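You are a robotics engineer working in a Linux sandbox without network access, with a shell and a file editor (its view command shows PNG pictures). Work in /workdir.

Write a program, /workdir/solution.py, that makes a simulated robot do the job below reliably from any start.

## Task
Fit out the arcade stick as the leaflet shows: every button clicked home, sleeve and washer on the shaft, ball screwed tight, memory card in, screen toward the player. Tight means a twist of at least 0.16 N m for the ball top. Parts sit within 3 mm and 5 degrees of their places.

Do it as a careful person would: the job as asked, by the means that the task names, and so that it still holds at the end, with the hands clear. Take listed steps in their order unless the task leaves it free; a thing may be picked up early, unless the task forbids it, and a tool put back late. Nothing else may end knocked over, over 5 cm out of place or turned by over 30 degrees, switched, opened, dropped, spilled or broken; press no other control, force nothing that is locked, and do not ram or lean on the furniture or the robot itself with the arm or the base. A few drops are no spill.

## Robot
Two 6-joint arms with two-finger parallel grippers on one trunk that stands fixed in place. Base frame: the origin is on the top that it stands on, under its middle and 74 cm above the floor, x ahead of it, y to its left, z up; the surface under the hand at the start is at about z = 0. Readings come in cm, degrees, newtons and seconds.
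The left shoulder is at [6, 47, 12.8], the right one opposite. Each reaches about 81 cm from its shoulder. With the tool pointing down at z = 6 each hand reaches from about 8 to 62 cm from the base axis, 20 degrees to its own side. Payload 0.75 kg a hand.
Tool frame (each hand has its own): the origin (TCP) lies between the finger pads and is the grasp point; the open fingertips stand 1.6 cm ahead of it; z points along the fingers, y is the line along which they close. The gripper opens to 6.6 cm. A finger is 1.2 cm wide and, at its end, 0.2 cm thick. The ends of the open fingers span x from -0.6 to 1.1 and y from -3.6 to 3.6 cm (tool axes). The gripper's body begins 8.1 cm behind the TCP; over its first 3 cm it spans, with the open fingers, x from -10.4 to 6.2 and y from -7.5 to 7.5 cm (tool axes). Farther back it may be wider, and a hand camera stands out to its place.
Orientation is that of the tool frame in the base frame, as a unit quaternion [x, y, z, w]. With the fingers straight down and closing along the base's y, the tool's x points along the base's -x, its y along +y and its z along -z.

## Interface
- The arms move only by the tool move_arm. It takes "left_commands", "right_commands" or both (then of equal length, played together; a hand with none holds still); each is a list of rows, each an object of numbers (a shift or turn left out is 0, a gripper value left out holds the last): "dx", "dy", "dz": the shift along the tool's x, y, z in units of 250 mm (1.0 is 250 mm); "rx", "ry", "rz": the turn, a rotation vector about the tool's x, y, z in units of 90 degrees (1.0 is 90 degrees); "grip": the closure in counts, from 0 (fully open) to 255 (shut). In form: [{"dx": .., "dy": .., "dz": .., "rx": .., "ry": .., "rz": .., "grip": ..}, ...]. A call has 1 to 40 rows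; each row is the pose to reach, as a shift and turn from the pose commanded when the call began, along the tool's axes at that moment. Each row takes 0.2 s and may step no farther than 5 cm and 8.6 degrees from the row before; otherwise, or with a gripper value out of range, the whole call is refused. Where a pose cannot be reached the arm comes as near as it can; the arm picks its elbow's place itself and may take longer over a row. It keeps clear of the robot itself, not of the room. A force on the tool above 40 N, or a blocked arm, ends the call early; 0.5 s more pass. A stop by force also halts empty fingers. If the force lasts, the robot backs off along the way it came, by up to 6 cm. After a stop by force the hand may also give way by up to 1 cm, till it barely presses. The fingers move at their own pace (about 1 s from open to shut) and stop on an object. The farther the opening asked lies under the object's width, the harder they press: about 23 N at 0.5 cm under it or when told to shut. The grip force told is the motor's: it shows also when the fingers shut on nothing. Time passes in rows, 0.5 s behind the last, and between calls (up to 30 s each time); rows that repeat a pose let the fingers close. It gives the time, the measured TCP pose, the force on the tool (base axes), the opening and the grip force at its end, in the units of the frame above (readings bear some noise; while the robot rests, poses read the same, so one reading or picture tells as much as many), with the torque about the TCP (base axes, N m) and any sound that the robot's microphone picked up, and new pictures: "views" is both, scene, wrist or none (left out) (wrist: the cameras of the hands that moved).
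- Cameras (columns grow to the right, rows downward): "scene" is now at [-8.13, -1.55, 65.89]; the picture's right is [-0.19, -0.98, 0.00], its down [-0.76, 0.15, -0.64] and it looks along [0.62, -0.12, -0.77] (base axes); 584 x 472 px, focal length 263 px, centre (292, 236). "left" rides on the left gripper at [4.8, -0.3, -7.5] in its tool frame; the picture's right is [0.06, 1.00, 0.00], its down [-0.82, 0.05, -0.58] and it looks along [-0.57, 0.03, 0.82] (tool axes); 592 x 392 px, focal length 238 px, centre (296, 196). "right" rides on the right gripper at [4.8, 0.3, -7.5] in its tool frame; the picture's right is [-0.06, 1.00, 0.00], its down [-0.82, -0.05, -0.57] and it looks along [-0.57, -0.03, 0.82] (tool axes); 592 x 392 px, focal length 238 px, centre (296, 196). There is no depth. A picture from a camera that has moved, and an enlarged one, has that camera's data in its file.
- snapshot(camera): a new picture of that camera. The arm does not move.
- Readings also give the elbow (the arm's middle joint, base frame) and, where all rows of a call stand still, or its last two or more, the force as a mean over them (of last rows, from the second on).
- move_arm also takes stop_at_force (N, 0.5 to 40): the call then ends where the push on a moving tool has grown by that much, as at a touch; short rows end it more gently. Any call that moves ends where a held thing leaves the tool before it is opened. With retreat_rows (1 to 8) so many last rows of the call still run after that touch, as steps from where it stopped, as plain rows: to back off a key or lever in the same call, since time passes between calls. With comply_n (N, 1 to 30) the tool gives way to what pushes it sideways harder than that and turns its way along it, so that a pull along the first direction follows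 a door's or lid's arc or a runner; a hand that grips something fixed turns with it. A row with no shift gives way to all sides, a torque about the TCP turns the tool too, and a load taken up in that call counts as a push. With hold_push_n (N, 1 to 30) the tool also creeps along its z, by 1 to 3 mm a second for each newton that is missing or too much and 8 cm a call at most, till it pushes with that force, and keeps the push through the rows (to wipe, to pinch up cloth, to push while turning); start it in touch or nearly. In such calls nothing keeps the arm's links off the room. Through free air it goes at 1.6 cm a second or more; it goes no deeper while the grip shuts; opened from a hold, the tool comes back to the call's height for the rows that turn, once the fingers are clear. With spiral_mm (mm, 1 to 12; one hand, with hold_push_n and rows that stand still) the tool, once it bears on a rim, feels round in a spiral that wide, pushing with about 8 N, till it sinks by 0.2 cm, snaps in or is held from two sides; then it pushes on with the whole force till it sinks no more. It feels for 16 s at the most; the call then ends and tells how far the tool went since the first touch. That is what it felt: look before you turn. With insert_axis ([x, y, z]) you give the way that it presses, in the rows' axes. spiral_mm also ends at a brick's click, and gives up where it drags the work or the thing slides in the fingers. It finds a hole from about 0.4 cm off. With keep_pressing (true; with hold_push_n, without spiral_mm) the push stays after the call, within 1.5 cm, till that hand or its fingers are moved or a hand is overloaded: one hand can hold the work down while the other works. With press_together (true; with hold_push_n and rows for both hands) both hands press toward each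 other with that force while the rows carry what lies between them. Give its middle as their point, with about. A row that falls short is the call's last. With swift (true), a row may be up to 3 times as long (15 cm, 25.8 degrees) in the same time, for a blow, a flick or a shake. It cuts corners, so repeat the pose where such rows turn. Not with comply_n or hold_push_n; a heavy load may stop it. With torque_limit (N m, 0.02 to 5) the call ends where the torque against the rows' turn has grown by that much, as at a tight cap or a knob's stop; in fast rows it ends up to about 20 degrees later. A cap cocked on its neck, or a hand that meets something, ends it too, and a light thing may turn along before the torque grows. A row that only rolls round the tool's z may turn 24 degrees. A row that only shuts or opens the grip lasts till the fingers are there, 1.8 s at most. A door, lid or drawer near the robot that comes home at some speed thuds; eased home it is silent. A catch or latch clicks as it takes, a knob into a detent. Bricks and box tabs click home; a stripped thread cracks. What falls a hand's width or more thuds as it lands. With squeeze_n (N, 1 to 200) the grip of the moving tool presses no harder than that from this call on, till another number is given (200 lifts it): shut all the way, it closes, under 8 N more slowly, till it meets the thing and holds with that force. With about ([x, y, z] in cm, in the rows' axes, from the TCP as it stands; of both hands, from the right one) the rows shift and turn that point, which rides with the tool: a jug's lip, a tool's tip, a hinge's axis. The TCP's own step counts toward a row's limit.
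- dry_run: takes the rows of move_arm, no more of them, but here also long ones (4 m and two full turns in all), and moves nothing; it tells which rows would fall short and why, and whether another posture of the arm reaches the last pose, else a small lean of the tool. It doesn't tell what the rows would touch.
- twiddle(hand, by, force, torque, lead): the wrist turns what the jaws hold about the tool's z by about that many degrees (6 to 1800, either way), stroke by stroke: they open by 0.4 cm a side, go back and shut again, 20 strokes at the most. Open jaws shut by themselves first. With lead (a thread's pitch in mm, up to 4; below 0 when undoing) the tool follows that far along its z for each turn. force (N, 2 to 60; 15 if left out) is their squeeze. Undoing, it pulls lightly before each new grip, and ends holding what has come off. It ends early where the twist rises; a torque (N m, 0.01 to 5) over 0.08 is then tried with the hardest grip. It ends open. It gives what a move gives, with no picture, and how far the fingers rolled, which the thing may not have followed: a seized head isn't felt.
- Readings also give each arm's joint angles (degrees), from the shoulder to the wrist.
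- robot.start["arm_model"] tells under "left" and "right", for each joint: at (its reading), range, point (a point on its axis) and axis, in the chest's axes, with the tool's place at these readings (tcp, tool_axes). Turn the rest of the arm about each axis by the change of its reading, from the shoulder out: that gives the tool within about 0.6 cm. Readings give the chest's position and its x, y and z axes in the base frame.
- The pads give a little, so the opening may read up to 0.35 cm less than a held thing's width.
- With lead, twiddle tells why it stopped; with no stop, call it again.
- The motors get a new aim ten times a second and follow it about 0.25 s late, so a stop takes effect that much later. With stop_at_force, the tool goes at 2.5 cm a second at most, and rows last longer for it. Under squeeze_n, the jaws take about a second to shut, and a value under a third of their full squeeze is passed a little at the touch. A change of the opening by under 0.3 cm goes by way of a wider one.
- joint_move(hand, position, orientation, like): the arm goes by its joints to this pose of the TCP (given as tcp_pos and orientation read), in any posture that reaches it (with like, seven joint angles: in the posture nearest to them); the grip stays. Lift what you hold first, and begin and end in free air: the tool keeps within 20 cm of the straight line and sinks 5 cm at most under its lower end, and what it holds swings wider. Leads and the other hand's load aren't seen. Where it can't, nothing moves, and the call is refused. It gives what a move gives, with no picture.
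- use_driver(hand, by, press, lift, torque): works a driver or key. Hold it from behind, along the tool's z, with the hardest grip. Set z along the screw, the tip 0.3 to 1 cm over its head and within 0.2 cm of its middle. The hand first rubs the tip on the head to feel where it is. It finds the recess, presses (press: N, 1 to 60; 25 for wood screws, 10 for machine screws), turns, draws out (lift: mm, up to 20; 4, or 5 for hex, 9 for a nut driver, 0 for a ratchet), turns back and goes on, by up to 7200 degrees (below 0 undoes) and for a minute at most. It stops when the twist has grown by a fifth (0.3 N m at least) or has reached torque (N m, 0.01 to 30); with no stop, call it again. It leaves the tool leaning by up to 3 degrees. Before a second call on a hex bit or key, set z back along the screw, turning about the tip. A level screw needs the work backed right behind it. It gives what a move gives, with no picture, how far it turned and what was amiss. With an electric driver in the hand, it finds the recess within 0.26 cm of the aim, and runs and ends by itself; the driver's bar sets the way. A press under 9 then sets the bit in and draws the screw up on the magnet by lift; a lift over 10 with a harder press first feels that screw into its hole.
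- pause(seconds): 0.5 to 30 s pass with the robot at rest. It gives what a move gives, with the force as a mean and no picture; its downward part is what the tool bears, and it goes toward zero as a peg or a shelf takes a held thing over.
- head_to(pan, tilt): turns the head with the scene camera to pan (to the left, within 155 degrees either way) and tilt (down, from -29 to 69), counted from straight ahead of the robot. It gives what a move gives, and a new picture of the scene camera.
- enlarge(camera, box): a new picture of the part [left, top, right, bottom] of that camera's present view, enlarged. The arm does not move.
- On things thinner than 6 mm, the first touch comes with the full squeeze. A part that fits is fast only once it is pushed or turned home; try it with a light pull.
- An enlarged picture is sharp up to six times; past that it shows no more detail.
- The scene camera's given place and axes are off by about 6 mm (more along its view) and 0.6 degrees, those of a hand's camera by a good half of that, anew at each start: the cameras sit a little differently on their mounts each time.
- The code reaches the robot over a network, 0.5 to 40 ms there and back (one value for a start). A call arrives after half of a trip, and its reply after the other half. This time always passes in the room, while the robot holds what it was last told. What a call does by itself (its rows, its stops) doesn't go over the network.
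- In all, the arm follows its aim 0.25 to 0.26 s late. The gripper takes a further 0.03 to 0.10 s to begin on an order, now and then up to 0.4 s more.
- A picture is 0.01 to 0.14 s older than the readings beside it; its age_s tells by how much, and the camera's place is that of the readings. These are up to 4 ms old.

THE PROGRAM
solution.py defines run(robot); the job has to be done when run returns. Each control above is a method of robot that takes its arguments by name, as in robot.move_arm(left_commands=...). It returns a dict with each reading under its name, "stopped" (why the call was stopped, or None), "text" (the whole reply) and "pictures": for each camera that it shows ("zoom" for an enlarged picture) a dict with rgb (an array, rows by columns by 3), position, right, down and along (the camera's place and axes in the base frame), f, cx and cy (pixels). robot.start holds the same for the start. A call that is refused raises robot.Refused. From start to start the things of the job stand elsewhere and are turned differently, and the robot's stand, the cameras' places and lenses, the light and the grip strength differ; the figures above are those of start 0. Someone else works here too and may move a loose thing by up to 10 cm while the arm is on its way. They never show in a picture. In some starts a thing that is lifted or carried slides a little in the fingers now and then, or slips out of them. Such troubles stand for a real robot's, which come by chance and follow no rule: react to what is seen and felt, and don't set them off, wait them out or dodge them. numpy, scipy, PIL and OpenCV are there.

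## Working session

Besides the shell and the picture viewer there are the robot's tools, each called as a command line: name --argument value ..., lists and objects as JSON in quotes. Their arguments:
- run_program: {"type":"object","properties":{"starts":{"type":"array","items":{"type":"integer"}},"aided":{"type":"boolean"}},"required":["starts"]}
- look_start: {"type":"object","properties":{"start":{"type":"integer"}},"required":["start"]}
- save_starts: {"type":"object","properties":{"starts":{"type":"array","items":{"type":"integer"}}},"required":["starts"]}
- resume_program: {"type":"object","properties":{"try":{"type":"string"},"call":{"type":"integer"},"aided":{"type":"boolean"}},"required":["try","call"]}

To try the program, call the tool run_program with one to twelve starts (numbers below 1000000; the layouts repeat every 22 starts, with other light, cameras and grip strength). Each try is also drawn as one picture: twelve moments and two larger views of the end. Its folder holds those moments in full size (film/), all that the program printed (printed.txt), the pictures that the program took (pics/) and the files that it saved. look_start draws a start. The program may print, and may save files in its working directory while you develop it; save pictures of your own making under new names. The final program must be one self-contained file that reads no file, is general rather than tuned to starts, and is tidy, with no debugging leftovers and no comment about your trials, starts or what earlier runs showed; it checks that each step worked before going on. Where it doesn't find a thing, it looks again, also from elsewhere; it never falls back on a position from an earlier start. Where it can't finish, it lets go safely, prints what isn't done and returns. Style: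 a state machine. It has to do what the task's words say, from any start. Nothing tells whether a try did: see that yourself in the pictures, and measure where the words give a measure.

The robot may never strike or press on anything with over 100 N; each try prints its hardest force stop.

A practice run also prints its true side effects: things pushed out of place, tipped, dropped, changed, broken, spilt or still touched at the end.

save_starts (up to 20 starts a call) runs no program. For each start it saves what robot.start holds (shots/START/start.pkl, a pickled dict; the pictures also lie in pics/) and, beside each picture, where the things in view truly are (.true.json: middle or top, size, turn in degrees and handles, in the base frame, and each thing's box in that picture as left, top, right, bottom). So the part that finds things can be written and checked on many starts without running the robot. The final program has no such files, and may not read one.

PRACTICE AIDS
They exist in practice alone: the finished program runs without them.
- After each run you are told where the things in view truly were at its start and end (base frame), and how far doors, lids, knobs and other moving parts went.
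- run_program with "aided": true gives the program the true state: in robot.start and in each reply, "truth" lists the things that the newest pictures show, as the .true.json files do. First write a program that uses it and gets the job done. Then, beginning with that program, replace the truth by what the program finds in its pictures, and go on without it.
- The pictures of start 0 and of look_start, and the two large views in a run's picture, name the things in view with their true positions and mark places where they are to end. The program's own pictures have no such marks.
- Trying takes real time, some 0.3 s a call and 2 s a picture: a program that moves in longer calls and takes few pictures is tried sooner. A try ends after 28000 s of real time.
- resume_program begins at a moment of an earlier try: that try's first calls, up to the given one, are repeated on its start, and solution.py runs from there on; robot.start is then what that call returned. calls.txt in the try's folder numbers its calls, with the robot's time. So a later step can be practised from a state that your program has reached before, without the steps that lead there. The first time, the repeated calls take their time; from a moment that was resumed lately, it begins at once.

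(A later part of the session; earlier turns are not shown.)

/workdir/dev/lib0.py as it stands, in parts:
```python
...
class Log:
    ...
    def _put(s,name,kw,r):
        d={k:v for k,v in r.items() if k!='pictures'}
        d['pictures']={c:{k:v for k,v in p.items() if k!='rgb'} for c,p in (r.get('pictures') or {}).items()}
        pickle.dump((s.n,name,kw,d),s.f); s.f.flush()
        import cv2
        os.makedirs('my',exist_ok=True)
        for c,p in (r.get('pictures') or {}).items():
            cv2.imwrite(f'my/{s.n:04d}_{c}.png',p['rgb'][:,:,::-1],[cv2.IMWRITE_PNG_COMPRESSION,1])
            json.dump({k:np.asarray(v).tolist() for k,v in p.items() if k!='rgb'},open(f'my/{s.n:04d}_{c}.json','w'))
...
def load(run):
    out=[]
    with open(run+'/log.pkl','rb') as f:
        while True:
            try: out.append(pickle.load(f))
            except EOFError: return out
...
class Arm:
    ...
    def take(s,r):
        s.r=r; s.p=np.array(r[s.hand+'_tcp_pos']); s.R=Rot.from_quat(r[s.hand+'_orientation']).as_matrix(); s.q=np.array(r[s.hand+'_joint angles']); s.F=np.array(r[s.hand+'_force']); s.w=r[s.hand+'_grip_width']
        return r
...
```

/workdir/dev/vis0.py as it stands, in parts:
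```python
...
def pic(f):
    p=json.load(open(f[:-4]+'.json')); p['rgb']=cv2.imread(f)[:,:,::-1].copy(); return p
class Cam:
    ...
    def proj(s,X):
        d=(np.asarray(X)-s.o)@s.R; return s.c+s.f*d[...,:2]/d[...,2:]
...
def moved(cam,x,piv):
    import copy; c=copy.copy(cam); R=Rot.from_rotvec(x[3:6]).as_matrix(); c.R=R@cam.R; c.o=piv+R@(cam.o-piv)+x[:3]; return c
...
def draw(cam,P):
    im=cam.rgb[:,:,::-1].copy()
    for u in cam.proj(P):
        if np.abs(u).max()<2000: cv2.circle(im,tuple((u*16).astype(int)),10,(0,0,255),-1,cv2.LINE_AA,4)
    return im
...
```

View /tmp/m1.png

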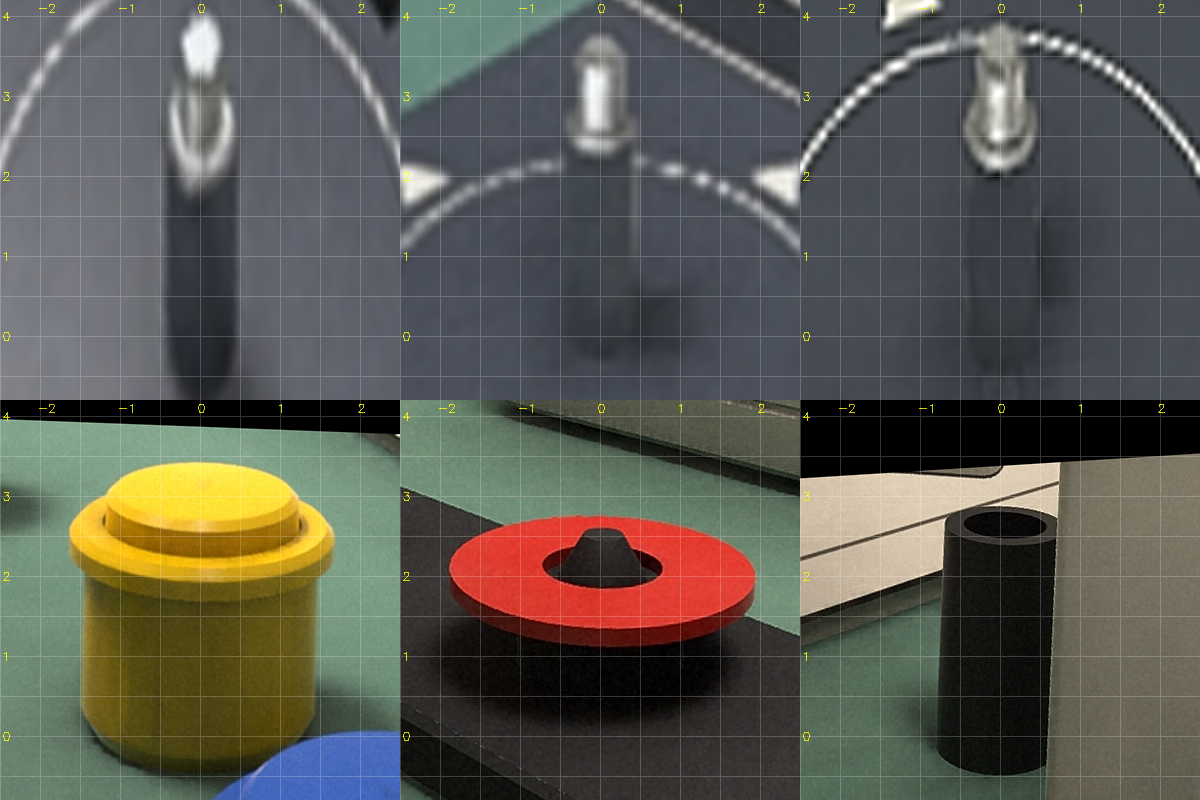

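```bash
cd /workdir; cat > /tmp/a.py <<'EOF'
import sys; sys.path.insert(0,'dev')
from vis0 import *; from lib0 import *
np.set_printoptions(suppress=True,precision=3,linewidth=200)
log={n:r for n,_,_,r in load('runs/006_start10')}
for run,h in (('runs/006_start10','left'),('runs/005_start10','right'),('runs/005_start2','right')):
  O=[];RR=[]
  for n,_,_,r in load(run):
    if h in r['pictures'] and n>0:
        c=Cam(dict(r['pictures'][h],rgb=None)); R=Rot.from_quat(r[h+'_orientation']).as_matrix(); O.append(R.T@(c.o-r[h+'_tcp_pos'])); RR.append(R.T@c.R)
  print(h,np.mean(O,0),np.std(O,0),Rot.from_matrix(RR).mean().as_matrix().T.ravel(),Rot.from_matrix(RR).mean().as_rotvec(degrees=True))
  if h=='left': MO=np.mean(O,0); MR=Rot.from_matrix(RR).mean().as_matrix()
def model(g,w):
    # edges: far inner edge, tip edge, outer near edge
    x1,x2,z1,z2,sx,sy,ox,oy,t,gap=g; P=[];T=[]
    for s in (-1,1):
        y=s*(w/2+gap)
        for a,b,n in (((x2,y,z2),(x2-sx*2,y+s*sy*2,z2-2),30),((x1,y,z1),(x2,y,z2),14),((x1+ox*2,y+s*(t+oy*2),z1-2),(x1,y+s*t,z1),30)):
            a=np.array(a);b=np.array(b); P.append(a+np.linspace(.1,.9,n)[:,None]*(b-a)); T.append(np.tile(s*(b-a),(n,1)))
    return np.vstack(P),np.vstack(T)
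def edges(cam,P,T,K):
    g=np.log(cv2.GaussianBlur(cam.rgb[...,1].astype(np.float32),(0,0),0.8)+60)
    uv=cam.proj(P); t=cam.proj(P+0.01*T)-uv; n=np.c_[t[:,1],-t[:,0]]; n/=np.linalg.norm(n,axis=1)[:,None]
    ks=np.arange(-K,K+.1,.25); S=(uv[:,None]+n[:,None]*ks[:,None]).astype(np.float32)
    pr=cv2.remap(g,S[...,0],S[...,1],cv2.INTER_LINEAR,borderMode=cv2.BORDER_REPLICATE); d=pr[:,8:]-pr[:,:-8]; k=d.argmax(1)
    return d.max(1)>0.15,uv+n*ks[k+4][:,None],n
cams=[]
for n,w in ((3,6.6),(5,3.29),(7,1.42)):
    c=Cam(pic(f'runs/006_start10/my/{n:04d}_zoom.png')); c.o=MO.copy(); c.R=MR; cams.append((c,w))
g=np.array([.6,-.6,1.6,1.6,.3,0,.3,.3,.15,0]); x=np.zeros(3)
free=[1,3,4,5,6,7,8,9]
for K in (30,20,10,5,3,3):
    obs=[]
    for c,w in cams:
        c.o=MO+x; obs.append(edges(c,*model(g,w),K))
    def f(v):
        gg=g.copy(); gg[free]=v[3:]; o=[]
        for (c,w),(ok,T,n) in zip(cams,obs):
            c.o=MO+v[:3]; o.append(((c.proj(model(gg,w)[0])-T)*n).sum(1)[ok])
        return np.concatenate(o+[(v[3:]-g[free])*K])
    r=least_squares(f,np.r_[x,g[free]],loss='cauchy',f_scale=K/6); x=r.x[:3]; g[free]=r.x[3:]
    print(K,x,g,len(r.fun),np.percentile(np.abs(r.fun),[50,90]))
cv2.imwrite('/tmp/m1.png',np.hstack([draw(c,model(g,w)[0])[120:] for c,w in cams[::2]]))
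for s in range(11):
  d=pickle.load(open(f'shots/{s}/start.pkl','rb')); t=''
  for h in ('left','right'):
    c=Cam(d['pictures'][h]); R=Rot.from_quat(d[h+'_orientation']).as_matrix(); c.R=R.T@c.R; c.o=MO*[1,1 if h=='left' else -1,1]; c0=c; P,T=model(g,6.6)
    for K in (20,14,8,4,2,2):
        ok,U,n=edges(c,P,T,K)
        r=least_squares(lambda v:((moved(c,np.r_[v,0,0,0],c.o).proj(P)-U)*n).sum(1)[ok],np.zeros(3),loss='cauchy',f_scale=K/6); c=moved(c,np.r_[r.x,0,0,0],c.o)
    t+=f'{c.o-c0.o} {ok.sum()} {np.percentile(np.abs(r.fun),[50,90])}   '
  print(s,t)
EOF
python3 /tmp/a.py
```

```text
Traceback (most recent call last):
  File "/tmp/a.py", line 9, in <module>
    c=Cam(dict(r['pictures'][h],rgb=None)); R=Rot.from_quat(r[h+'_orientation']).as_matrix(); O.append(R.T@(c.o-r[h+'_tcp_pos'])); RR.append(R.T@c.R)
                                                            ~^^^^^^^^^^^^^^^^^^
KeyError: 'left_orientation'
```

View /tmp/m1.png

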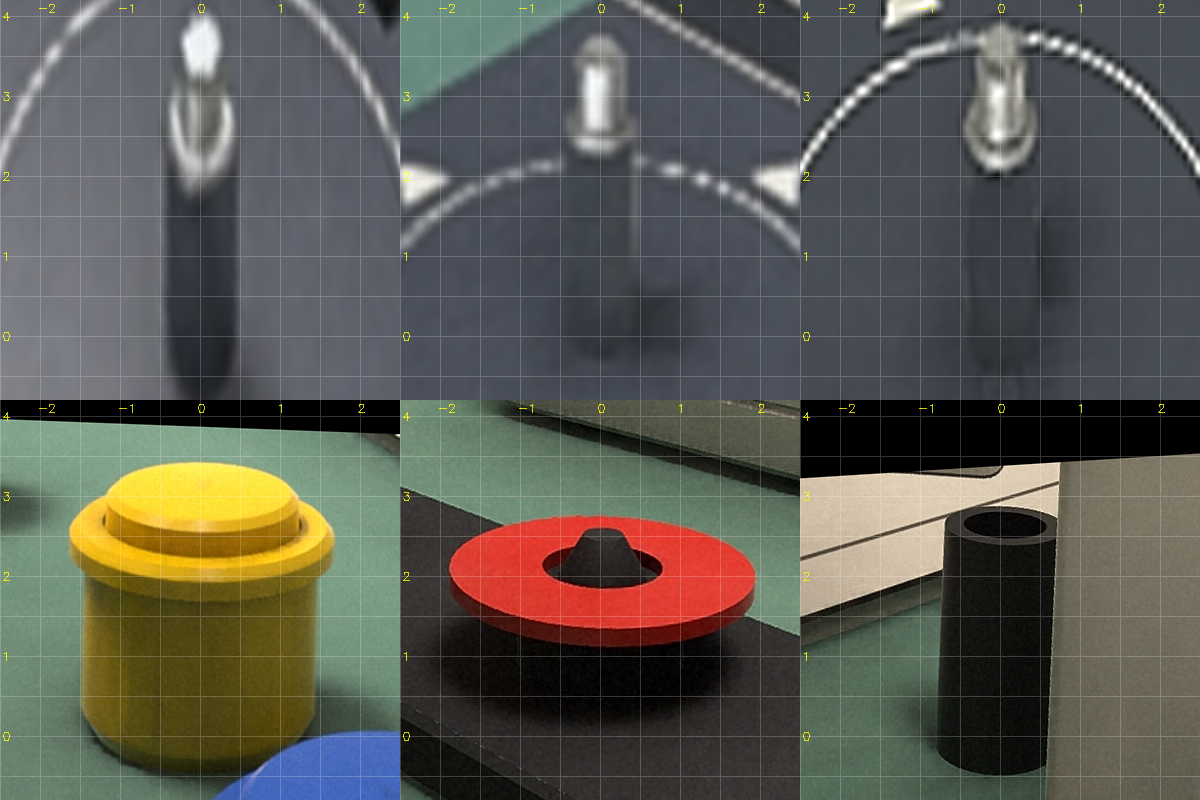

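```bash
cd /workdir; sed -i "s/if h in r\['pictures'\] and n>0:/if h in r['pictures'] and n>0 and 'clock' in r:/" /tmp/a.py; python3 /tmp/a.py
```

```text
left [ 4.731 -0.291 -7.535] [0.023 0.028 0.021] [ 0.06   0.998  0.    -0.816  0.049 -0.575 -0.574  0.034  0.818] [-28.08  -26.481  83.626]
right [ 4.76   0.247 -7.416] [0.033 0.022 0.015] [-0.06   0.998  0.    -0.817 -0.049 -0.574 -0.573 -0.035  0.819] [-26.829 -28.512  90.201]
right [ 4.766  0.213 -7.393] [0.045 0.026 0.014] [-0.06   0.998 -0.001 -0.816 -0.049 -0.575 -0.574 -0.033  0.818] [-26.951 -28.505  90.217]
30 [0.201 1.924 2.114] [ 0.6   -0.688  1.6    1.61  -0.373  0.162 -0.911  0.288  0.158  1.748] 72 [0.875 4.771]
20 [1.428 1.759 1.524] [ 0.6   -0.666  1.6    1.574 -0.395  0.198 -0.915  0.27   0.034  1.748] 26 [ 1.49  10.064]
10 [0.882 1.778 2.387] [ 0.6   -0.662  1.6    1.589 -0.426  0.225 -1.045  0.206 -0.047  1.748] 62 [0.835 3.138]
5 [0.72  1.826 2.341] [ 0.6   -0.662  1.6    1.584 -0.426  0.225 -1.06   0.157 -0.017  1.748] 45 [0.724 2.125]
3 [42.552 -4.376 41.817] [ 0.6   -0.662  1.6    1.584 -0.426  0.225 -1.073  0.159 -0.017  1.748] 49 [0.387 2.578]
3 [42.552 -4.376 41.817] [ 0.6   -0.662  1.6    1.584 -0.426  0.225 -1.073  0.159 -0.017  1.748] 8 [0. 0.]
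0 [ 43495.662  29803.533 -89380.818] 30 [0. 0.]   [-0.152 -0.545 -0.778] 35 [0.765 1.015]   
1 [  6035.356   5739.004 -13206.956] 74 [0. 0.]   [ 1.381 -0.416 -1.773] 38 [0.439 1.805]   Traceback (most recent call last):
  File "/tmp/a.py", line 50, in <module>
    t+=f'{c.o-c0.o} {ok.sum()} {np.percentile(np.abs(r.fun),[50,90])}   '
                                ~~~~~~~~~~~~~^^^^^^^^^^^^^^^^^^^^^^^
    return _quantile_unchecked(
        a, q, axis, out, overwrite_input, method, keepdims, weights)
    return _ureduce(a,
                    func=_quantile_ureduce_func,
    ...<5 lines>...
                    overwrite_input=overwrite_input,
                    method=method)
    r = func(a, **kwargs)
    result = _quantile(arr,
                       quantiles=q,
    ...<2 lines>...
                       out=out,
                       weights=wgt)
    slices_having_nans = np.isnan(arr[-1, ...])
                                  ~~~^^^^^^^^^
IndexError: index -1 is out of bounds for axis 0 with size 0
```

```bash
cd /workdir; sed -i "s/n=np.c_\[t\[:,1\],-t\[:,0\]\]/n=np.c_[-t[:,1],t[:,0]]/" /tmp/a.py; python3 /tmp/a.py 2>&1 | tail -17; cp /tmp/a.py dev/fingerfit.py
```

```text
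30 [ 0.183  0.344 -0.446] [ 0.6   -0.319  1.6    1.58   0.409  0.119  0.242  0.394  0.223 -0.004] 427 [0.935 2.246]
20 [ 0.153  0.342 -0.453] [ 0.6   -0.373  1.6    1.592  0.366  0.102  0.245  0.345  0.203 -0.015] 452 [0.304 0.858]
10 [ 0.14   0.342 -0.448] [ 0.6   -0.391  1.6    1.61   0.359  0.101  0.226  0.391  0.178 -0.014] 452 [0.281 0.766]
5 [ 0.118  0.342 -0.439] [ 0.6   -0.414  1.6    1.622  0.359  0.102  0.2    0.453  0.136 -0.015] 448 [0.284 0.741]
3 [ 0.101  0.343 -0.438] [ 0.6   -0.428  1.6    1.62   0.368  0.105  0.182  0.502  0.087 -0.016] 444 [0.261 0.783]
3 [ 0.105  0.343 -0.443] [ 0.6   -0.424  1.6    1.613  0.367  0.104  0.185  0.49   0.098 -0.015] 444 [0.267 0.745]
0 [-0.038 -0.204  0.669] 148 [0.283 0.681]   [-0.16   0.469 -0.089] 148 [0.321 0.873]   
1 [-0.181  0.031  0.449] 131 [0.25  0.562]   [-0.819 -0.105  0.953] 147 [0.279 1.063]   
2 [-0.303  0.11  -0.391] 148 [0.257 0.538]   [-0.363 -0.395  0.212] 148 [0.25  0.546]   
3 [-0.62   0.171  0.872] 130 [0.247 0.509]   [-0.358 -0.275  0.856] 147 [0.232 0.483]   
4 [-0.077  0.388  0.538] 148 [0.353 0.84 ]   [0.382 0.001 0.194] 148 [0.238 0.546]   
5 [0.049 0.118 0.487] 148 [0.251 0.719]   [-0.377 -0.289  0.351] 138 [0.249 0.54 ]   
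6 [-0.269  0.071  0.583] 148 [0.268 0.577]   [-0.571 -0.033  0.503] 138 [0.244 1.035]   
7 [-0.184  0.141 -0.024] 120 [0.241 0.973]   [-0.633 -0.087  0.53 ] 148 [0.353 0.892]   
8 [-0.1   0.34 -0.09] 134 [0.27 0.96]   [-0.282 -0.029  0.541] 148 [0.247 0.503]   
9 [ 0.281  0.402 -0.433] 115 [0.249 0.521]   [ 0.125  0.002 -0.235] 148 [0.238 0.56 ]   
10 [ 0.083  0.331 -0.416] 147 [0.228 0.467]   [-0.121 -0.22   0.404] 148 [0.431 0.969]   
```

```bash
mkdir -p /workdir/src; cd /workdir; cat > src/10_geom.py <<'EOF'
"""Fits out the arcade stick in the leaflet's order: buttons, card, sleeve, washer, ball.

Lengths are in cm and angles in degrees; a pose is a 4 x 4 matrix. The scene camera finds the
things, the hand cameras guide each grasp and each insertion, and a state machine (Job) checks
every step before it goes on.
"""
import itertools
from dataclasses import dataclass
from enum import Enum, auto

import cv2
import numpy as np
from scipy.spatial.transform import Rotation

# ---------------------------------------------------------------- geometry

UP = np.array([0.0, 0.0, 1.0])
norm = np.linalg.norm
inv = np.linalg.inv


def unit(v):
    return v / (norm(v, axis=-1, keepdims=True) + 1e-12)


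def shift(x=0.0, y=0.0, z=0.0):
    pose = np.eye(4)
    pose[:3, 3] = x, y, z
    return pose


def turn(axis, angle):
    """The pose that turns about the x, y or z axis."""
    i, j = {"x": (1, 2), "y": (2, 0), "z": (0, 1)}[axis]
    c, s = np.cos(np.radians(angle)), np.sin(np.radians(angle))
    pose = np.eye(4)
    pose[i, i], pose[i, j], pose[j, i], pose[j, j] = c, -s, s, c
    return pose


def spin(rotvec, pivot=(0.0, 0.0, 0.0)):
    """The pose that turns by a rotation vector about a point."""
    pose = np.eye(4)
    pose[:3, :3] = cv2.Rodrigues(np.radians(np.asarray(rotvec, float)))[0]
    pose[:3, 3] = pivot - pose[:3, :3] @ pivot
    return pose


def rotvec_of(pose):
    return Rotation.from_matrix(pose[:3, :3]).as_rotvec(degrees=True)


def apply(pose, points):
    return np.asarray(points, float) @ pose[:3, :3].T + pose[:3, 3]


def heading(v):
    return np.degrees(np.arctan2(v[1], v[0]))


def angle_between(a, b):
    return np.degrees(np.arctan2(norm(np.cross(a, b)), np.dot(a, b)))


def swing(a, b):
    """The shortest rotation vector that takes direction a to direction b."""
    return unit(np.cross(a, b)) * angle_between(a, b)


def pointing_down(point, yaw, lean=0.0):
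    """A tool pose whose camera looks toward yaw and whose fingers lean that way."""
    return shift(*point) @ turn("z", yaw) @ turn("y", 180 - lean)


def ring(radius, z, count=48):
    a = np.arange(count) * 2 * np.pi / count
    return np.c_[radius * np.cos(a), radius * np.sin(a), np.full(count, float(z))]


def robust_fit(residuals, spread, scale, start=None, rounds=4):
    """Gauss-Newton with Cauchy weights; each parameter is expected within its spread of zero."""
    spread = np.asarray(spread, float)
    x = np.zeros(len(spread)) if start is None else start
    for _ in range(rounds):
        r = residuals(x)
        slope = np.array([(residuals(x + d) - r) / 1e-3 for d in np.eye(len(x)) * 1e-3])
        weighted = slope / (scale ** 2 + r ** 2)
        x = x - np.linalg.solve(weighted @ slope.T + np.diag(spread ** -2.0),
                                weighted @ r + x / spread ** 2)
    return x


@dataclass
class View:
    """A picture with the pose and lens of the camera that took it."""
    rgb: np.ndarray
    pose: np.ndarray
    focal: float
    centre: np.ndarray

    @staticmethod
    def of(picture):
        u, _, vt = np.linalg.svd(np.array([picture[k] for k in ("right", "down", "along")], float).T)
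        pose = shift(*picture["position"])
        pose[:3, :3] = u @ vt
        return View(np.asarray(picture["rgb"], np.float32), pose, picture["f"],
                    np.array([picture["cx"], picture["cy"]]) - 0.5)

    @property
    def eye(self):
        return self.pose[:3, 3]

    @property
    def size(self):
        return np.array(self.rgb.shape[1::-1])

    def depth(self, points):
        return (points - self.eye) @ self.pose[:3, 2]

    def project(self, points):
        d = (points - self.eye) @ self.pose[:3, :3]
        return self.centre + self.focal * d[..., :2] / np.maximum(d[..., 2:], 0.3)

    def rays(self, pixels):
        d = (np.asarray(pixels, float) - self.centre) / self.focal
        return unit(np.concatenate([d, np.ones_like(d[..., :1])], -1) @ self.pose[:3, :3].T)

    def at_height(self, pixels, z):
        d = self.rays(pixels)
        return self.eye + d * (z - self.eye[2]) / np.minimum(d[..., 2:], -1e-3)

    def shows(self, pixels, margin=0):
        return np.all((pixels >= margin) & (pixels <= self.size - 1 - margin), -1)


def sample(image, pixels):
    """The image's values at a two-dimensional array of pixel positions."""
    pixels = pixels.astype(np.float32)
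    return cv2.remap(image, pixels[..., 0], pixels[..., 1], cv2.INTER_LINEAR,
                     borderMode=cv2.BORDER_REPLICATE)


def across(view, points, tangents):
    """Where points on curves appear, and the curves' unit normals in the picture."""
    pixels = view.project(points)
    t = unit(view.project(points + 0.01 * tangents) - pixels)
    return pixels, np.c_[-t[:, 1], t[:, 0]]


EOF
cat > src/20_panel.py <<'EOF'
# ---------------------------------------------------------------- the case
# Its frame lies in the middle of the panel: x to the player's right, y away from the player.

PANEL_HEIGHT = 5.4
PANEL_HALF = np.array([14.0, 8.8])
HOLES = {"blue": (1.5, -0.6), "white": (5.3, 0.7), "purple": (9.1, 0.7),
         "red": (0.8, -4.6), "yellow": (4.6, -3.3), "green": (8.4, -3.3),
         "orange": (6.8, 6.2), "pink": (10.6, 6.2)}
SMALL = ("orange", "pink")
SHAFT = (-8.8, -1.2)
SHAFT_TOP = 3.5
SLOT = (-2.2, 6.2)


def panel_lines():
    """Points on the panel's white lines, with the lines' directions."""
    points, tangents = [], []

    def circle(centre, radius, count):
        points.append(ring(radius, 0, count) + [*centre, 0])
        tangents.append(np.cross(UP, ring(1, 0, count)))

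    def line(a, b, count):
        points.append(np.linspace([*a, 0], [*b, 0], count))
        tangents.append(np.tile(unit(points[-1][1] - points[-1][0]), (count, 1)))

    for name, centre in HOLES.items():
        circle(centre, 1.257 if name in SMALL else 1.562, 24)
    circle(SHAFT, 3.078, 72)
    line((-13.5, 4.21), (13.5, 4.21), 80)
    for s in (-1, 1):
        line((SLOT[0] - 2.15, SLOT[1] + s * 0.894), (SLOT[0] + 2.15, SLOT[1] + s * 0.894), 14)
        line((SLOT[0] + s * 2.44, SLOT[1] - 0.6), (SLOT[0] + s * 2.44, SLOT[1] + 0.6), 6)
        line((-12.5, s * 8.777), (12.5, s * 8.777), 60)
        line((s * 13.977, -7.3), (s * 13.977, 7.3), 36)
    return np.vstack(points), np.vstack(tangents)


LINE_POINTS, LINE_TANGENTS = panel_lines()


def paleness(view):
    return cv2.GaussianBlur(view.rgb.min(2), (0, 0), 0.6)


def match_lines(view, pale, case, reach):
    """Looks across each panel line for a thin bright ridge: which were found, where, and the normals."""
    points, tangents = apply(case, LINE_POINTS), LINE_TANGENTS @ case[:3, :3].T
    pixels, normals = across(view, points, tangents)
    beside = view.project(points + 0.12 * np.cross(case[:3, 2], tangents))
    step = np.clip(np.abs(((beside - pixels) * normals).sum(1)) / 3.5, 0.5, 8)
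    ticks = np.arange(-2 * reach - 4, 2 * reach + 5)
    profile = sample(pale, pixels[:, None] + normals[:, None] * (step[:, None] * ticks)[..., None])
    middle, flank = profile[:, 4:-4], np.maximum(profile[:, :-8], profile[:, 8:])
    contrast = (middle - flank) / (flank + 25)
    ridge = (middle >= profile[:, 3:-5]) & (middle >= profile[:, 5:-3]) & (contrast > 0.12)
    score = ridge * np.minimum(contrast, 0.3) * (1 - 0.3 * np.abs(ticks[4:-4]) / reach)
    rows, best = np.arange(len(points)), score.argmax(1)
    window = profile[rows[:, None], best[:, None] + np.arange(9)]
    weight = np.maximum(window - (0.7 * flank + 0.3 * middle)[rows, best, None], 1e-6)
    offset = (best - 2 * reach + weight @ np.arange(-4, 5) / weight.sum(1)) * step
    found = (score[rows, best] > 0) & view.shows(pixels, 3) & (view.depth(points) > 2)
    return found, (pixels + normals * offset[:, None])[found], normals[found]


def track_case(view, case, reaches=(7, 4, 2, 2)):
    """Refines the case's pose; also gives how many line points then match."""
    pale, misfit = paleness(view), np.zeros(0)
    for reach in reaches:
        found, targets, normals = match_lines(view, pale, case, reach)
        if found.sum() < 30:
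            return case, 0
        points = apply(case, LINE_POINTS[found])

        def motion(x):
            return shift(*x[:3]) @ spin(x[3:], points.mean(0))

        def residuals(x):
            return ((view.project(apply(motion(x), points)) - targets) * normals).sum(1)

        x = robust_fit(residuals, [0.5] * 3 + [1.5] * 3, reach / 6)
        case, misfit = motion(x) @ case, np.abs(residuals(x))
    return case, int((misfit < 0.6).sum())


def search_case(view, near, span, turns):
    """The likeliest poses of the case within a span of a pose and in its plane, best first."""
    cell = 0.2
    pale = paleness(view)
    width = max(5, int(0.45 * view.focal / norm(view.eye - near[:3, 3])) | 1)
    ground = cv2.morphologyEx(pale, cv2.MORPH_OPEN, np.ones((width, width)))
    ridges = np.clip((pale - ground) / (ground + 25) - 0.2, 0, 0.25)
    ticks = np.arange(-17 - span, 17 + span, cell / 3)
    pixels = view.project(apply(near, np.stack(np.meshgrid(ticks, ticks, [0.0]), -1)[:, :, 0]))
    plan = cv2.resize(sample(ridges, pixels) * view.shows(pixels), None, fx=1 / 3, fy=1 / 3,
                      interpolation=cv2.INTER_AREA)
    guesses = []
    for yaw in turns:
        cells = ((apply(turn("z", yaw), LINE_POINTS) + 17) / cell).astype(int)
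        pattern = np.zeros((round(34 / cell),) * 2, np.float32)
        pattern[cells[:, 1], cells[:, 0]] = 1
        pattern = cv2.GaussianBlur(pattern, (0, 0), 1.2) - cv2.GaussianBlur(pattern, (0, 0), 4)
        _, score, _, corner = cv2.minMaxLoc(cv2.matchTemplate(plan, pattern, cv2.TM_CCORR))
        guesses.append((score, near @ shift(*(np.array(corner) * cell - span)) @ turn("z", yaw)))
    return [pose for _, pose in sorted(guesses, key=lambda guess: -guess[0])]


def find_case(view, near, span, turns, slant):
    """The case's pose, slanted by no more than that from the given one, or None."""
    fits = [track_case(view, guess, (12, 8, 5, 3, 2, 2)) for guess in search_case(view, near, span, turns)[:3]]
    fits.append(track_case(view, near))
    fits = [(count, case) for case, count in fits
            if count >= 60 and angle_between(case[:3, 2], near[:3, 2]) < slant
            and abs(case[2, 3] - near[2, 3]) < 0.4 * slant]
    return max(fits, key=lambda fit: fit[0])[1] if fits else None


def levelled(case):
    """The case's pose with what was measured of its height and slant taken out."""
    return shift(*case[:2, 3], PANEL_HEIGHT) @ turn("z", heading(case[:, 0]))


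EOF
cat > src/40_arm.py <<'EOF'
# ---------------------------------------------------------------- the arms

UPPER_ARM = np.array([5.955, 0.0, 30.0])
FOREARM = 30.0
HAND_LENGTH = 19.97
TIP = 1.6
FULL_OPENING = 6.6
JOINT_RANGE = np.array([[-170, -95, 8, -165, 12, -165], [170, 65, 170, 165, 119, 165]])


def finger_edges(opening):
    """Points on the fingers' outlines as the hand camera sees them, with their directions (tool frame)."""
    points, tangents = [], []
    for s in (-1, 1):
        y = opening / 2 - 0.015
        for a, b, count in (((-0.42, y, 1.61), (-1.15, y + 0.206, -0.39), 30),
                            ((0.6, y, TIP), (-0.42, y, 1.61), 14),
                            ((1.0, y + 1.04, -0.4), (0.6, y + 0.135, TIP), 30)):
            a, b = np.array(a) * [1, s, 1], np.array(b) * [1, s, 1]
            points.append(a + np.linspace(0.1, 0.9, count)[:, None] * (b - a))
            tangents.append(np.tile(s * (b - a), (count, 1)))
    return np.vstack(points), np.vstack(tangents)


def mount_from_fingers(view):
    """Where the camera sits on the tool, from a view (in the tool frame) of the open fingers."""
    light = np.log(cv2.GaussianBlur(view.rgb[..., 1], (0, 0), 0.7) + 80)
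    points, tangents = finger_edges(FULL_OPENING)
    offset = np.zeros(3)
    for reach in (24, 16, 8, 4, 3, 3):
        pixels, normals = across(view, points - offset, tangents)
        ticks = np.arange(-reach, reach + 0.1, 0.25)
        profile = sample(light, pixels[:, None] + normals[:, None] * ticks[:, None])
        dark = profile[:, :-8] < profile.min(1, keepdims=True) + 0.3
        rise = (profile[:, 8:] - profile[:, :-8]) * dark
        targets, found = pixels + normals * ticks[rise.argmax(1) + 4, None], rise.max(1) > 0.1
        offset = robust_fit(lambda x: ((view.project(points - x) - targets) * normals).sum(1)[found],
                            [1.0] * 3, reach / 6, offset)
    return shift(*offset) @ view.pose


class Blocked(Exception):
    """A move was cut short or cannot be made."""


class Arm:
    """One arm, steered in true poses: it allows for its joints' offsets, sag and friction."""

    def __init__(self, robot, side):
        self.robot, self.side = robot, side
        start = robot.start
        self.shoulder = np.add(start["chest position"], start["arm_model"][side]["point"][1])
        self.offsets = np.zeros(6)
        self.calibrated = False
        self.case = None
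        self.balance = None
        self.sounds = []
        self.read(start)
        self.given_mount = inv(self.reading) @ View.of(start["pictures"][side]).pose
        self.mount = self.given_mount
        self.command = None

    def forward(self, q):
        return (shift(*self.shoulder) @ turn("z", q[0]) @ turn("y", q[1]) @ shift(*UPPER_ARM)
                @ turn("y", q[2] - 90) @ shift(FOREARM) @ turn("x", q[3]) @ turn("y", q[4])
                @ turn("x", q[5]) @ shift(HAND_LENGTH) @ turn("y", 90))

    def to_wrist(self, pose):
        return pose[:3, 3] - HAND_LENGTH * pose[:3, 2] - self.shoulder

    def joints(self, pose):
        """The joint angles, elbow up, that bring the tool to a pose or stretch toward it."""
        w = self.to_wrist(pose)
        out, span, upper = norm(w[:2]), norm(w), norm(UPPER_ARM)
        rise = np.arctan2(w[2], out) + np.arccos(min(1, (upper ** 2 + span ** 2 - FOREARM ** 2) / (2 * upper * span)))
        shoulder = heading(UPPER_ARM[::2]) - np.degrees(rise)
        pitch = heading([out - upper * np.cos(rise), upper * np.sin(rise) - w[2]])
        m = turn("y", -pitch) @ turn("z", -heading(w)) @ pose @ turn("y", -90)
        return np.array([heading(w), shoulder, pitch + 90 - shoulder, heading([-m[2, 0], m[1, 0]]),
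                         heading([m[0, 0], norm(m[1:3, 0])]), heading([m[0, 2], m[0, 1]])])

    def reaches(self, pose, stretch=58.0):
        if norm(self.to_wrist(pose)) > stretch:
            return False
        q = self.joints(pose)
        return bool(np.all((q > JOINT_RANGE[0]) & (q < JOINT_RANGE[1])))

    def bearing(self, point):
        return heading(point[:2] - self.shoulder[:2])

    def read(self, reply):
        self.reply = reply
        self.reading = shift(*reply[f"{self.side}_tcp_pos"])
        self.reading[:3, :3] = Rotation.from_quat(reply[f"{self.side}_orientation"]).as_matrix()
        self.q = self.joints(self.reading)
        self.opening = reply[f"{self.side}_grip_width"]
        self.force = np.array(reply[f"{self.side}_force"])
        self.sounds += [line for line in reply["text"].lower().splitlines() if "sound" in line or "heard" in line]

    @property
    def pose(self):
        return self.forward(self.q + self.offsets)

    def view_of(self, picture):
        view = View.of(picture)
        view.pose = self.forward(self.joints(view.pose @ inv(self.given_mount)) + self.offsets) @ self.mount
        return view

    def look(self):
        return self.view_of(self.robot.snapshot(camera=self.side)["pictures"][self.side])

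    def jump(self, q):
        """Goes to joint angles by the robot's own planner, after which the command is known exactly."""
        pose = self.forward(q)
        self.read(self.robot.joint_move(hand=self.side, position=pose[:3, 3].tolist(),
                                        orientation=Rotation.from_matrix(pose[:3, :3]).as_quat().tolist()))
        self.command = q.copy()

    def play(self, commands, opening=None, **options):
        """Sends joint commands as rows, with more rows between those that lie far apart."""
        poses, last = [self.forward(self.command)], self.command
        for q in commands:
            step = inv(poses[-1]) @ self.forward(q)
            count = int(max(norm(step[:3, 3]) / 4.6, norm(rotvec_of(step)) / 8.0)) + 1
            poses += [self.forward(between) for between in np.linspace(last, q, count + 1)[1:]]
            last = q
        for first in range(0, len(poses) - 1, 40):
            steps = [inv(poses[first]) @ pose for pose in poses[first + 1:first + 41]]
            self.send(steps, opening, **options)
            if self.reply["stopped"] or "out of reach" in self.reply["text"]:
                self.command = None
                raise Blocked(self.reply["stopped"] or "out of reach")
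        self.command = last.copy()

    def send(self, steps, opening=None, **options):
        rows = [dict(zip(("dx", "dy", "dz", "rx", "ry", "rz"), np.r_[step[:3, 3] / 25, rotvec_of(step) / 90].tolist()))
                for step in steps]
        if opening is not None:
            rows[0]["grip"] = float(255 * (1 - np.clip(opening / FULL_OPENING, 0, 1)))
        self.read(self.robot.move_arm(**{f"{self.side}_commands": rows}, **options))

    def lag(self, q, direction):
        """How far the joints trail their commands while they move in these directions (-1 to 1)."""
        load = norm(self.to_wrist(self.forward(q))[:2]) / 45
        rising = np.array([-0.2, -0.1, -0.2, -0.1, -0.2, -0.2])
        falling = np.array([0.2, 1.8 * load, 0.9, 0.1, 0.25, 0.2])
        return (rising + falling) / 2 + direction * (rising - falling) / 2

    def follow(self, path, **options):
        """Moves through true joint angles, leading each joint by the lag that is expected of it."""
        commands, last, lag = [], self.q, self.q - self.command
        for q in np.array(path) - self.offsets:
            moving = np.clip(np.abs(q - last) / 0.15, 0, 1)
            lag = np.clip(lag, self.lag(q, 1.3), self.lag(q, -1.3))
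            lag = lag + moving * (self.lag(q, np.sign(q - last)) - lag)
            commands.append(q - lag)
            last = q
        self.play(commands + commands[-1:], **options)

    def line(self, start, goal, pace):
        """Joint angles along a straight way of the tool, slowing down toward its end."""
        step = inv(start) @ goal
        rotvec = rotvec_of(step)
        count = int(1.5 * max(norm(step[:3, 3]) / pace, norm(rotvec) / 7)) + 1
        shares = np.sin(np.linspace(0, np.pi / 2, count + 1)[1:])
        return [self.joints(start @ shift(*(s * step[:3, 3])) @ spin(s * rotvec)) for s in shares]

    def glide(self, goal, pace=1.5, **options):
        self.follow(self.line(self.pose, goal, pace), **options)


EOF
cat > build.sh <<'EOF'
#!/bin/bash
# build.sh [test.py] : solution.py = src/*.py (+ a development tail)
cd /workdir; cat src/*.py > dev/core.py; cp dev/core.py solution.py
if [ -n "$1" ]; then printf '\n\n' >> solution.py; cat dev/head.py "$@" >> solution.py; fi
python3 -m py_compile solution.py
EOF
chmod +x build.sh
cat > dev/head.py <<'EOF'
import pickle, json, os, time
np.set_printoptions(suppress=True,linewidth=200,precision=2)
class Log:
    def __init__(s, robot):
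        s._r=robot; s.start=robot.start; s.Refused=robot.Refused; s.n=0
        s.f=open('log.pkl','wb'); s._put('start',{},robot.start)
        global LOG; LOG=s
    def _put(s,name,kw,r):
        d={k:v for k,v in r.items() if k!='pictures'}
        d['pictures']={c:{k:v for k,v in p.items() if k!='rgb'} for c,p in (r.get('pictures') or {}).items()}
        pickle.dump((s.n,name,kw,d),s.f); s.f.flush()
        os.makedirs('my',exist_ok=True)
        for c,p in (r.get('pictures') or {}).items():
            cv2.imwrite(f'my/{s.n:04d}_{c}.png',p['rgb'][:,:,::-1],[cv2.IMWRITE_PNG_COMPRESSION,1])
            json.dump({k:np.asarray(v).tolist() for k,v in p.items() if k!='rgb'},open(f'my/{s.n:04d}_{c}.json','w'))
    def __getattr__(s,name):
        def call(**kw):
            try:
                r=getattr(s._r,name)(**kw)
            except s.Refused as e:
                s.n+=1; s._put(name,kw,{'refused':str(e),'text':''}); raise
            s.n+=1; s._put(name,kw,r); return r
        return call
_nf=open('notes.txt','w')
def note(*a): print(LOG.n,*a,file=_nf,flush=True)
EOF
cat > dev/t1.py <<'EOF'
def run(robot):
    robot=Log(robot)
    L=Arm(robot,'left'); A=Arm(robot,'right')
    L.jump(L.joints(pointing_down((30,44,26),0))); A.jump(A.joints(pointing_down((30,-47,26),0)))
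    r=robot.head_to(pan=-20,tilt=58); v=View.of(r['pictures']['scene'])
    px=v.project(np.array([[x,y,0.] for x,y in ((0,24),(56,24),(60,-60),(14,-60),(-2,-38))])); lo,hi=px.min(0),px.max(0); note(lo,hi,v.focal)
    mid=(lo+hi)/2; tile=v.size*max((hi-lo)/v.size)/2
    for i in (0,1):
        for j in (0,1):
            a=mid+tile*[i-1,j-1]; robot.enlarge(camera='scene',box=[int(x) for x in np.r_[np.maximum(a-1,0),np.minimum(a+tile+2,v.size)]])
    t=[t for t in r['truth'] if 'case' in t['name']][0]; c=np.array(t['centre'])
    rng=np.random.default_rng(0)
    A.jump(A.joints(pointing_down((c[0],c[1],20),40))); A.look()
    for k in range(10):
        p=np.r_[c[:2]+[rng.uniform(-8,8),rng.uniform(-12,8)],20]; yaw=rng.uniform(0,80)
        A.glide(pointing_down(p,yaw),3); 
        if k<2: A.look()
        o=[(A.pose[:3,3]-p)]
        for z in (16,15,14):
            p[2]=z; g=pointing_down(p,yaw); A.glide(g); o.append(A.pose[:3,3]-p); lag=A.q-A.command
        note('E',*o,'lag',lag)
EOF
./build.sh dev/t1.py
```

```text
(no output)
```

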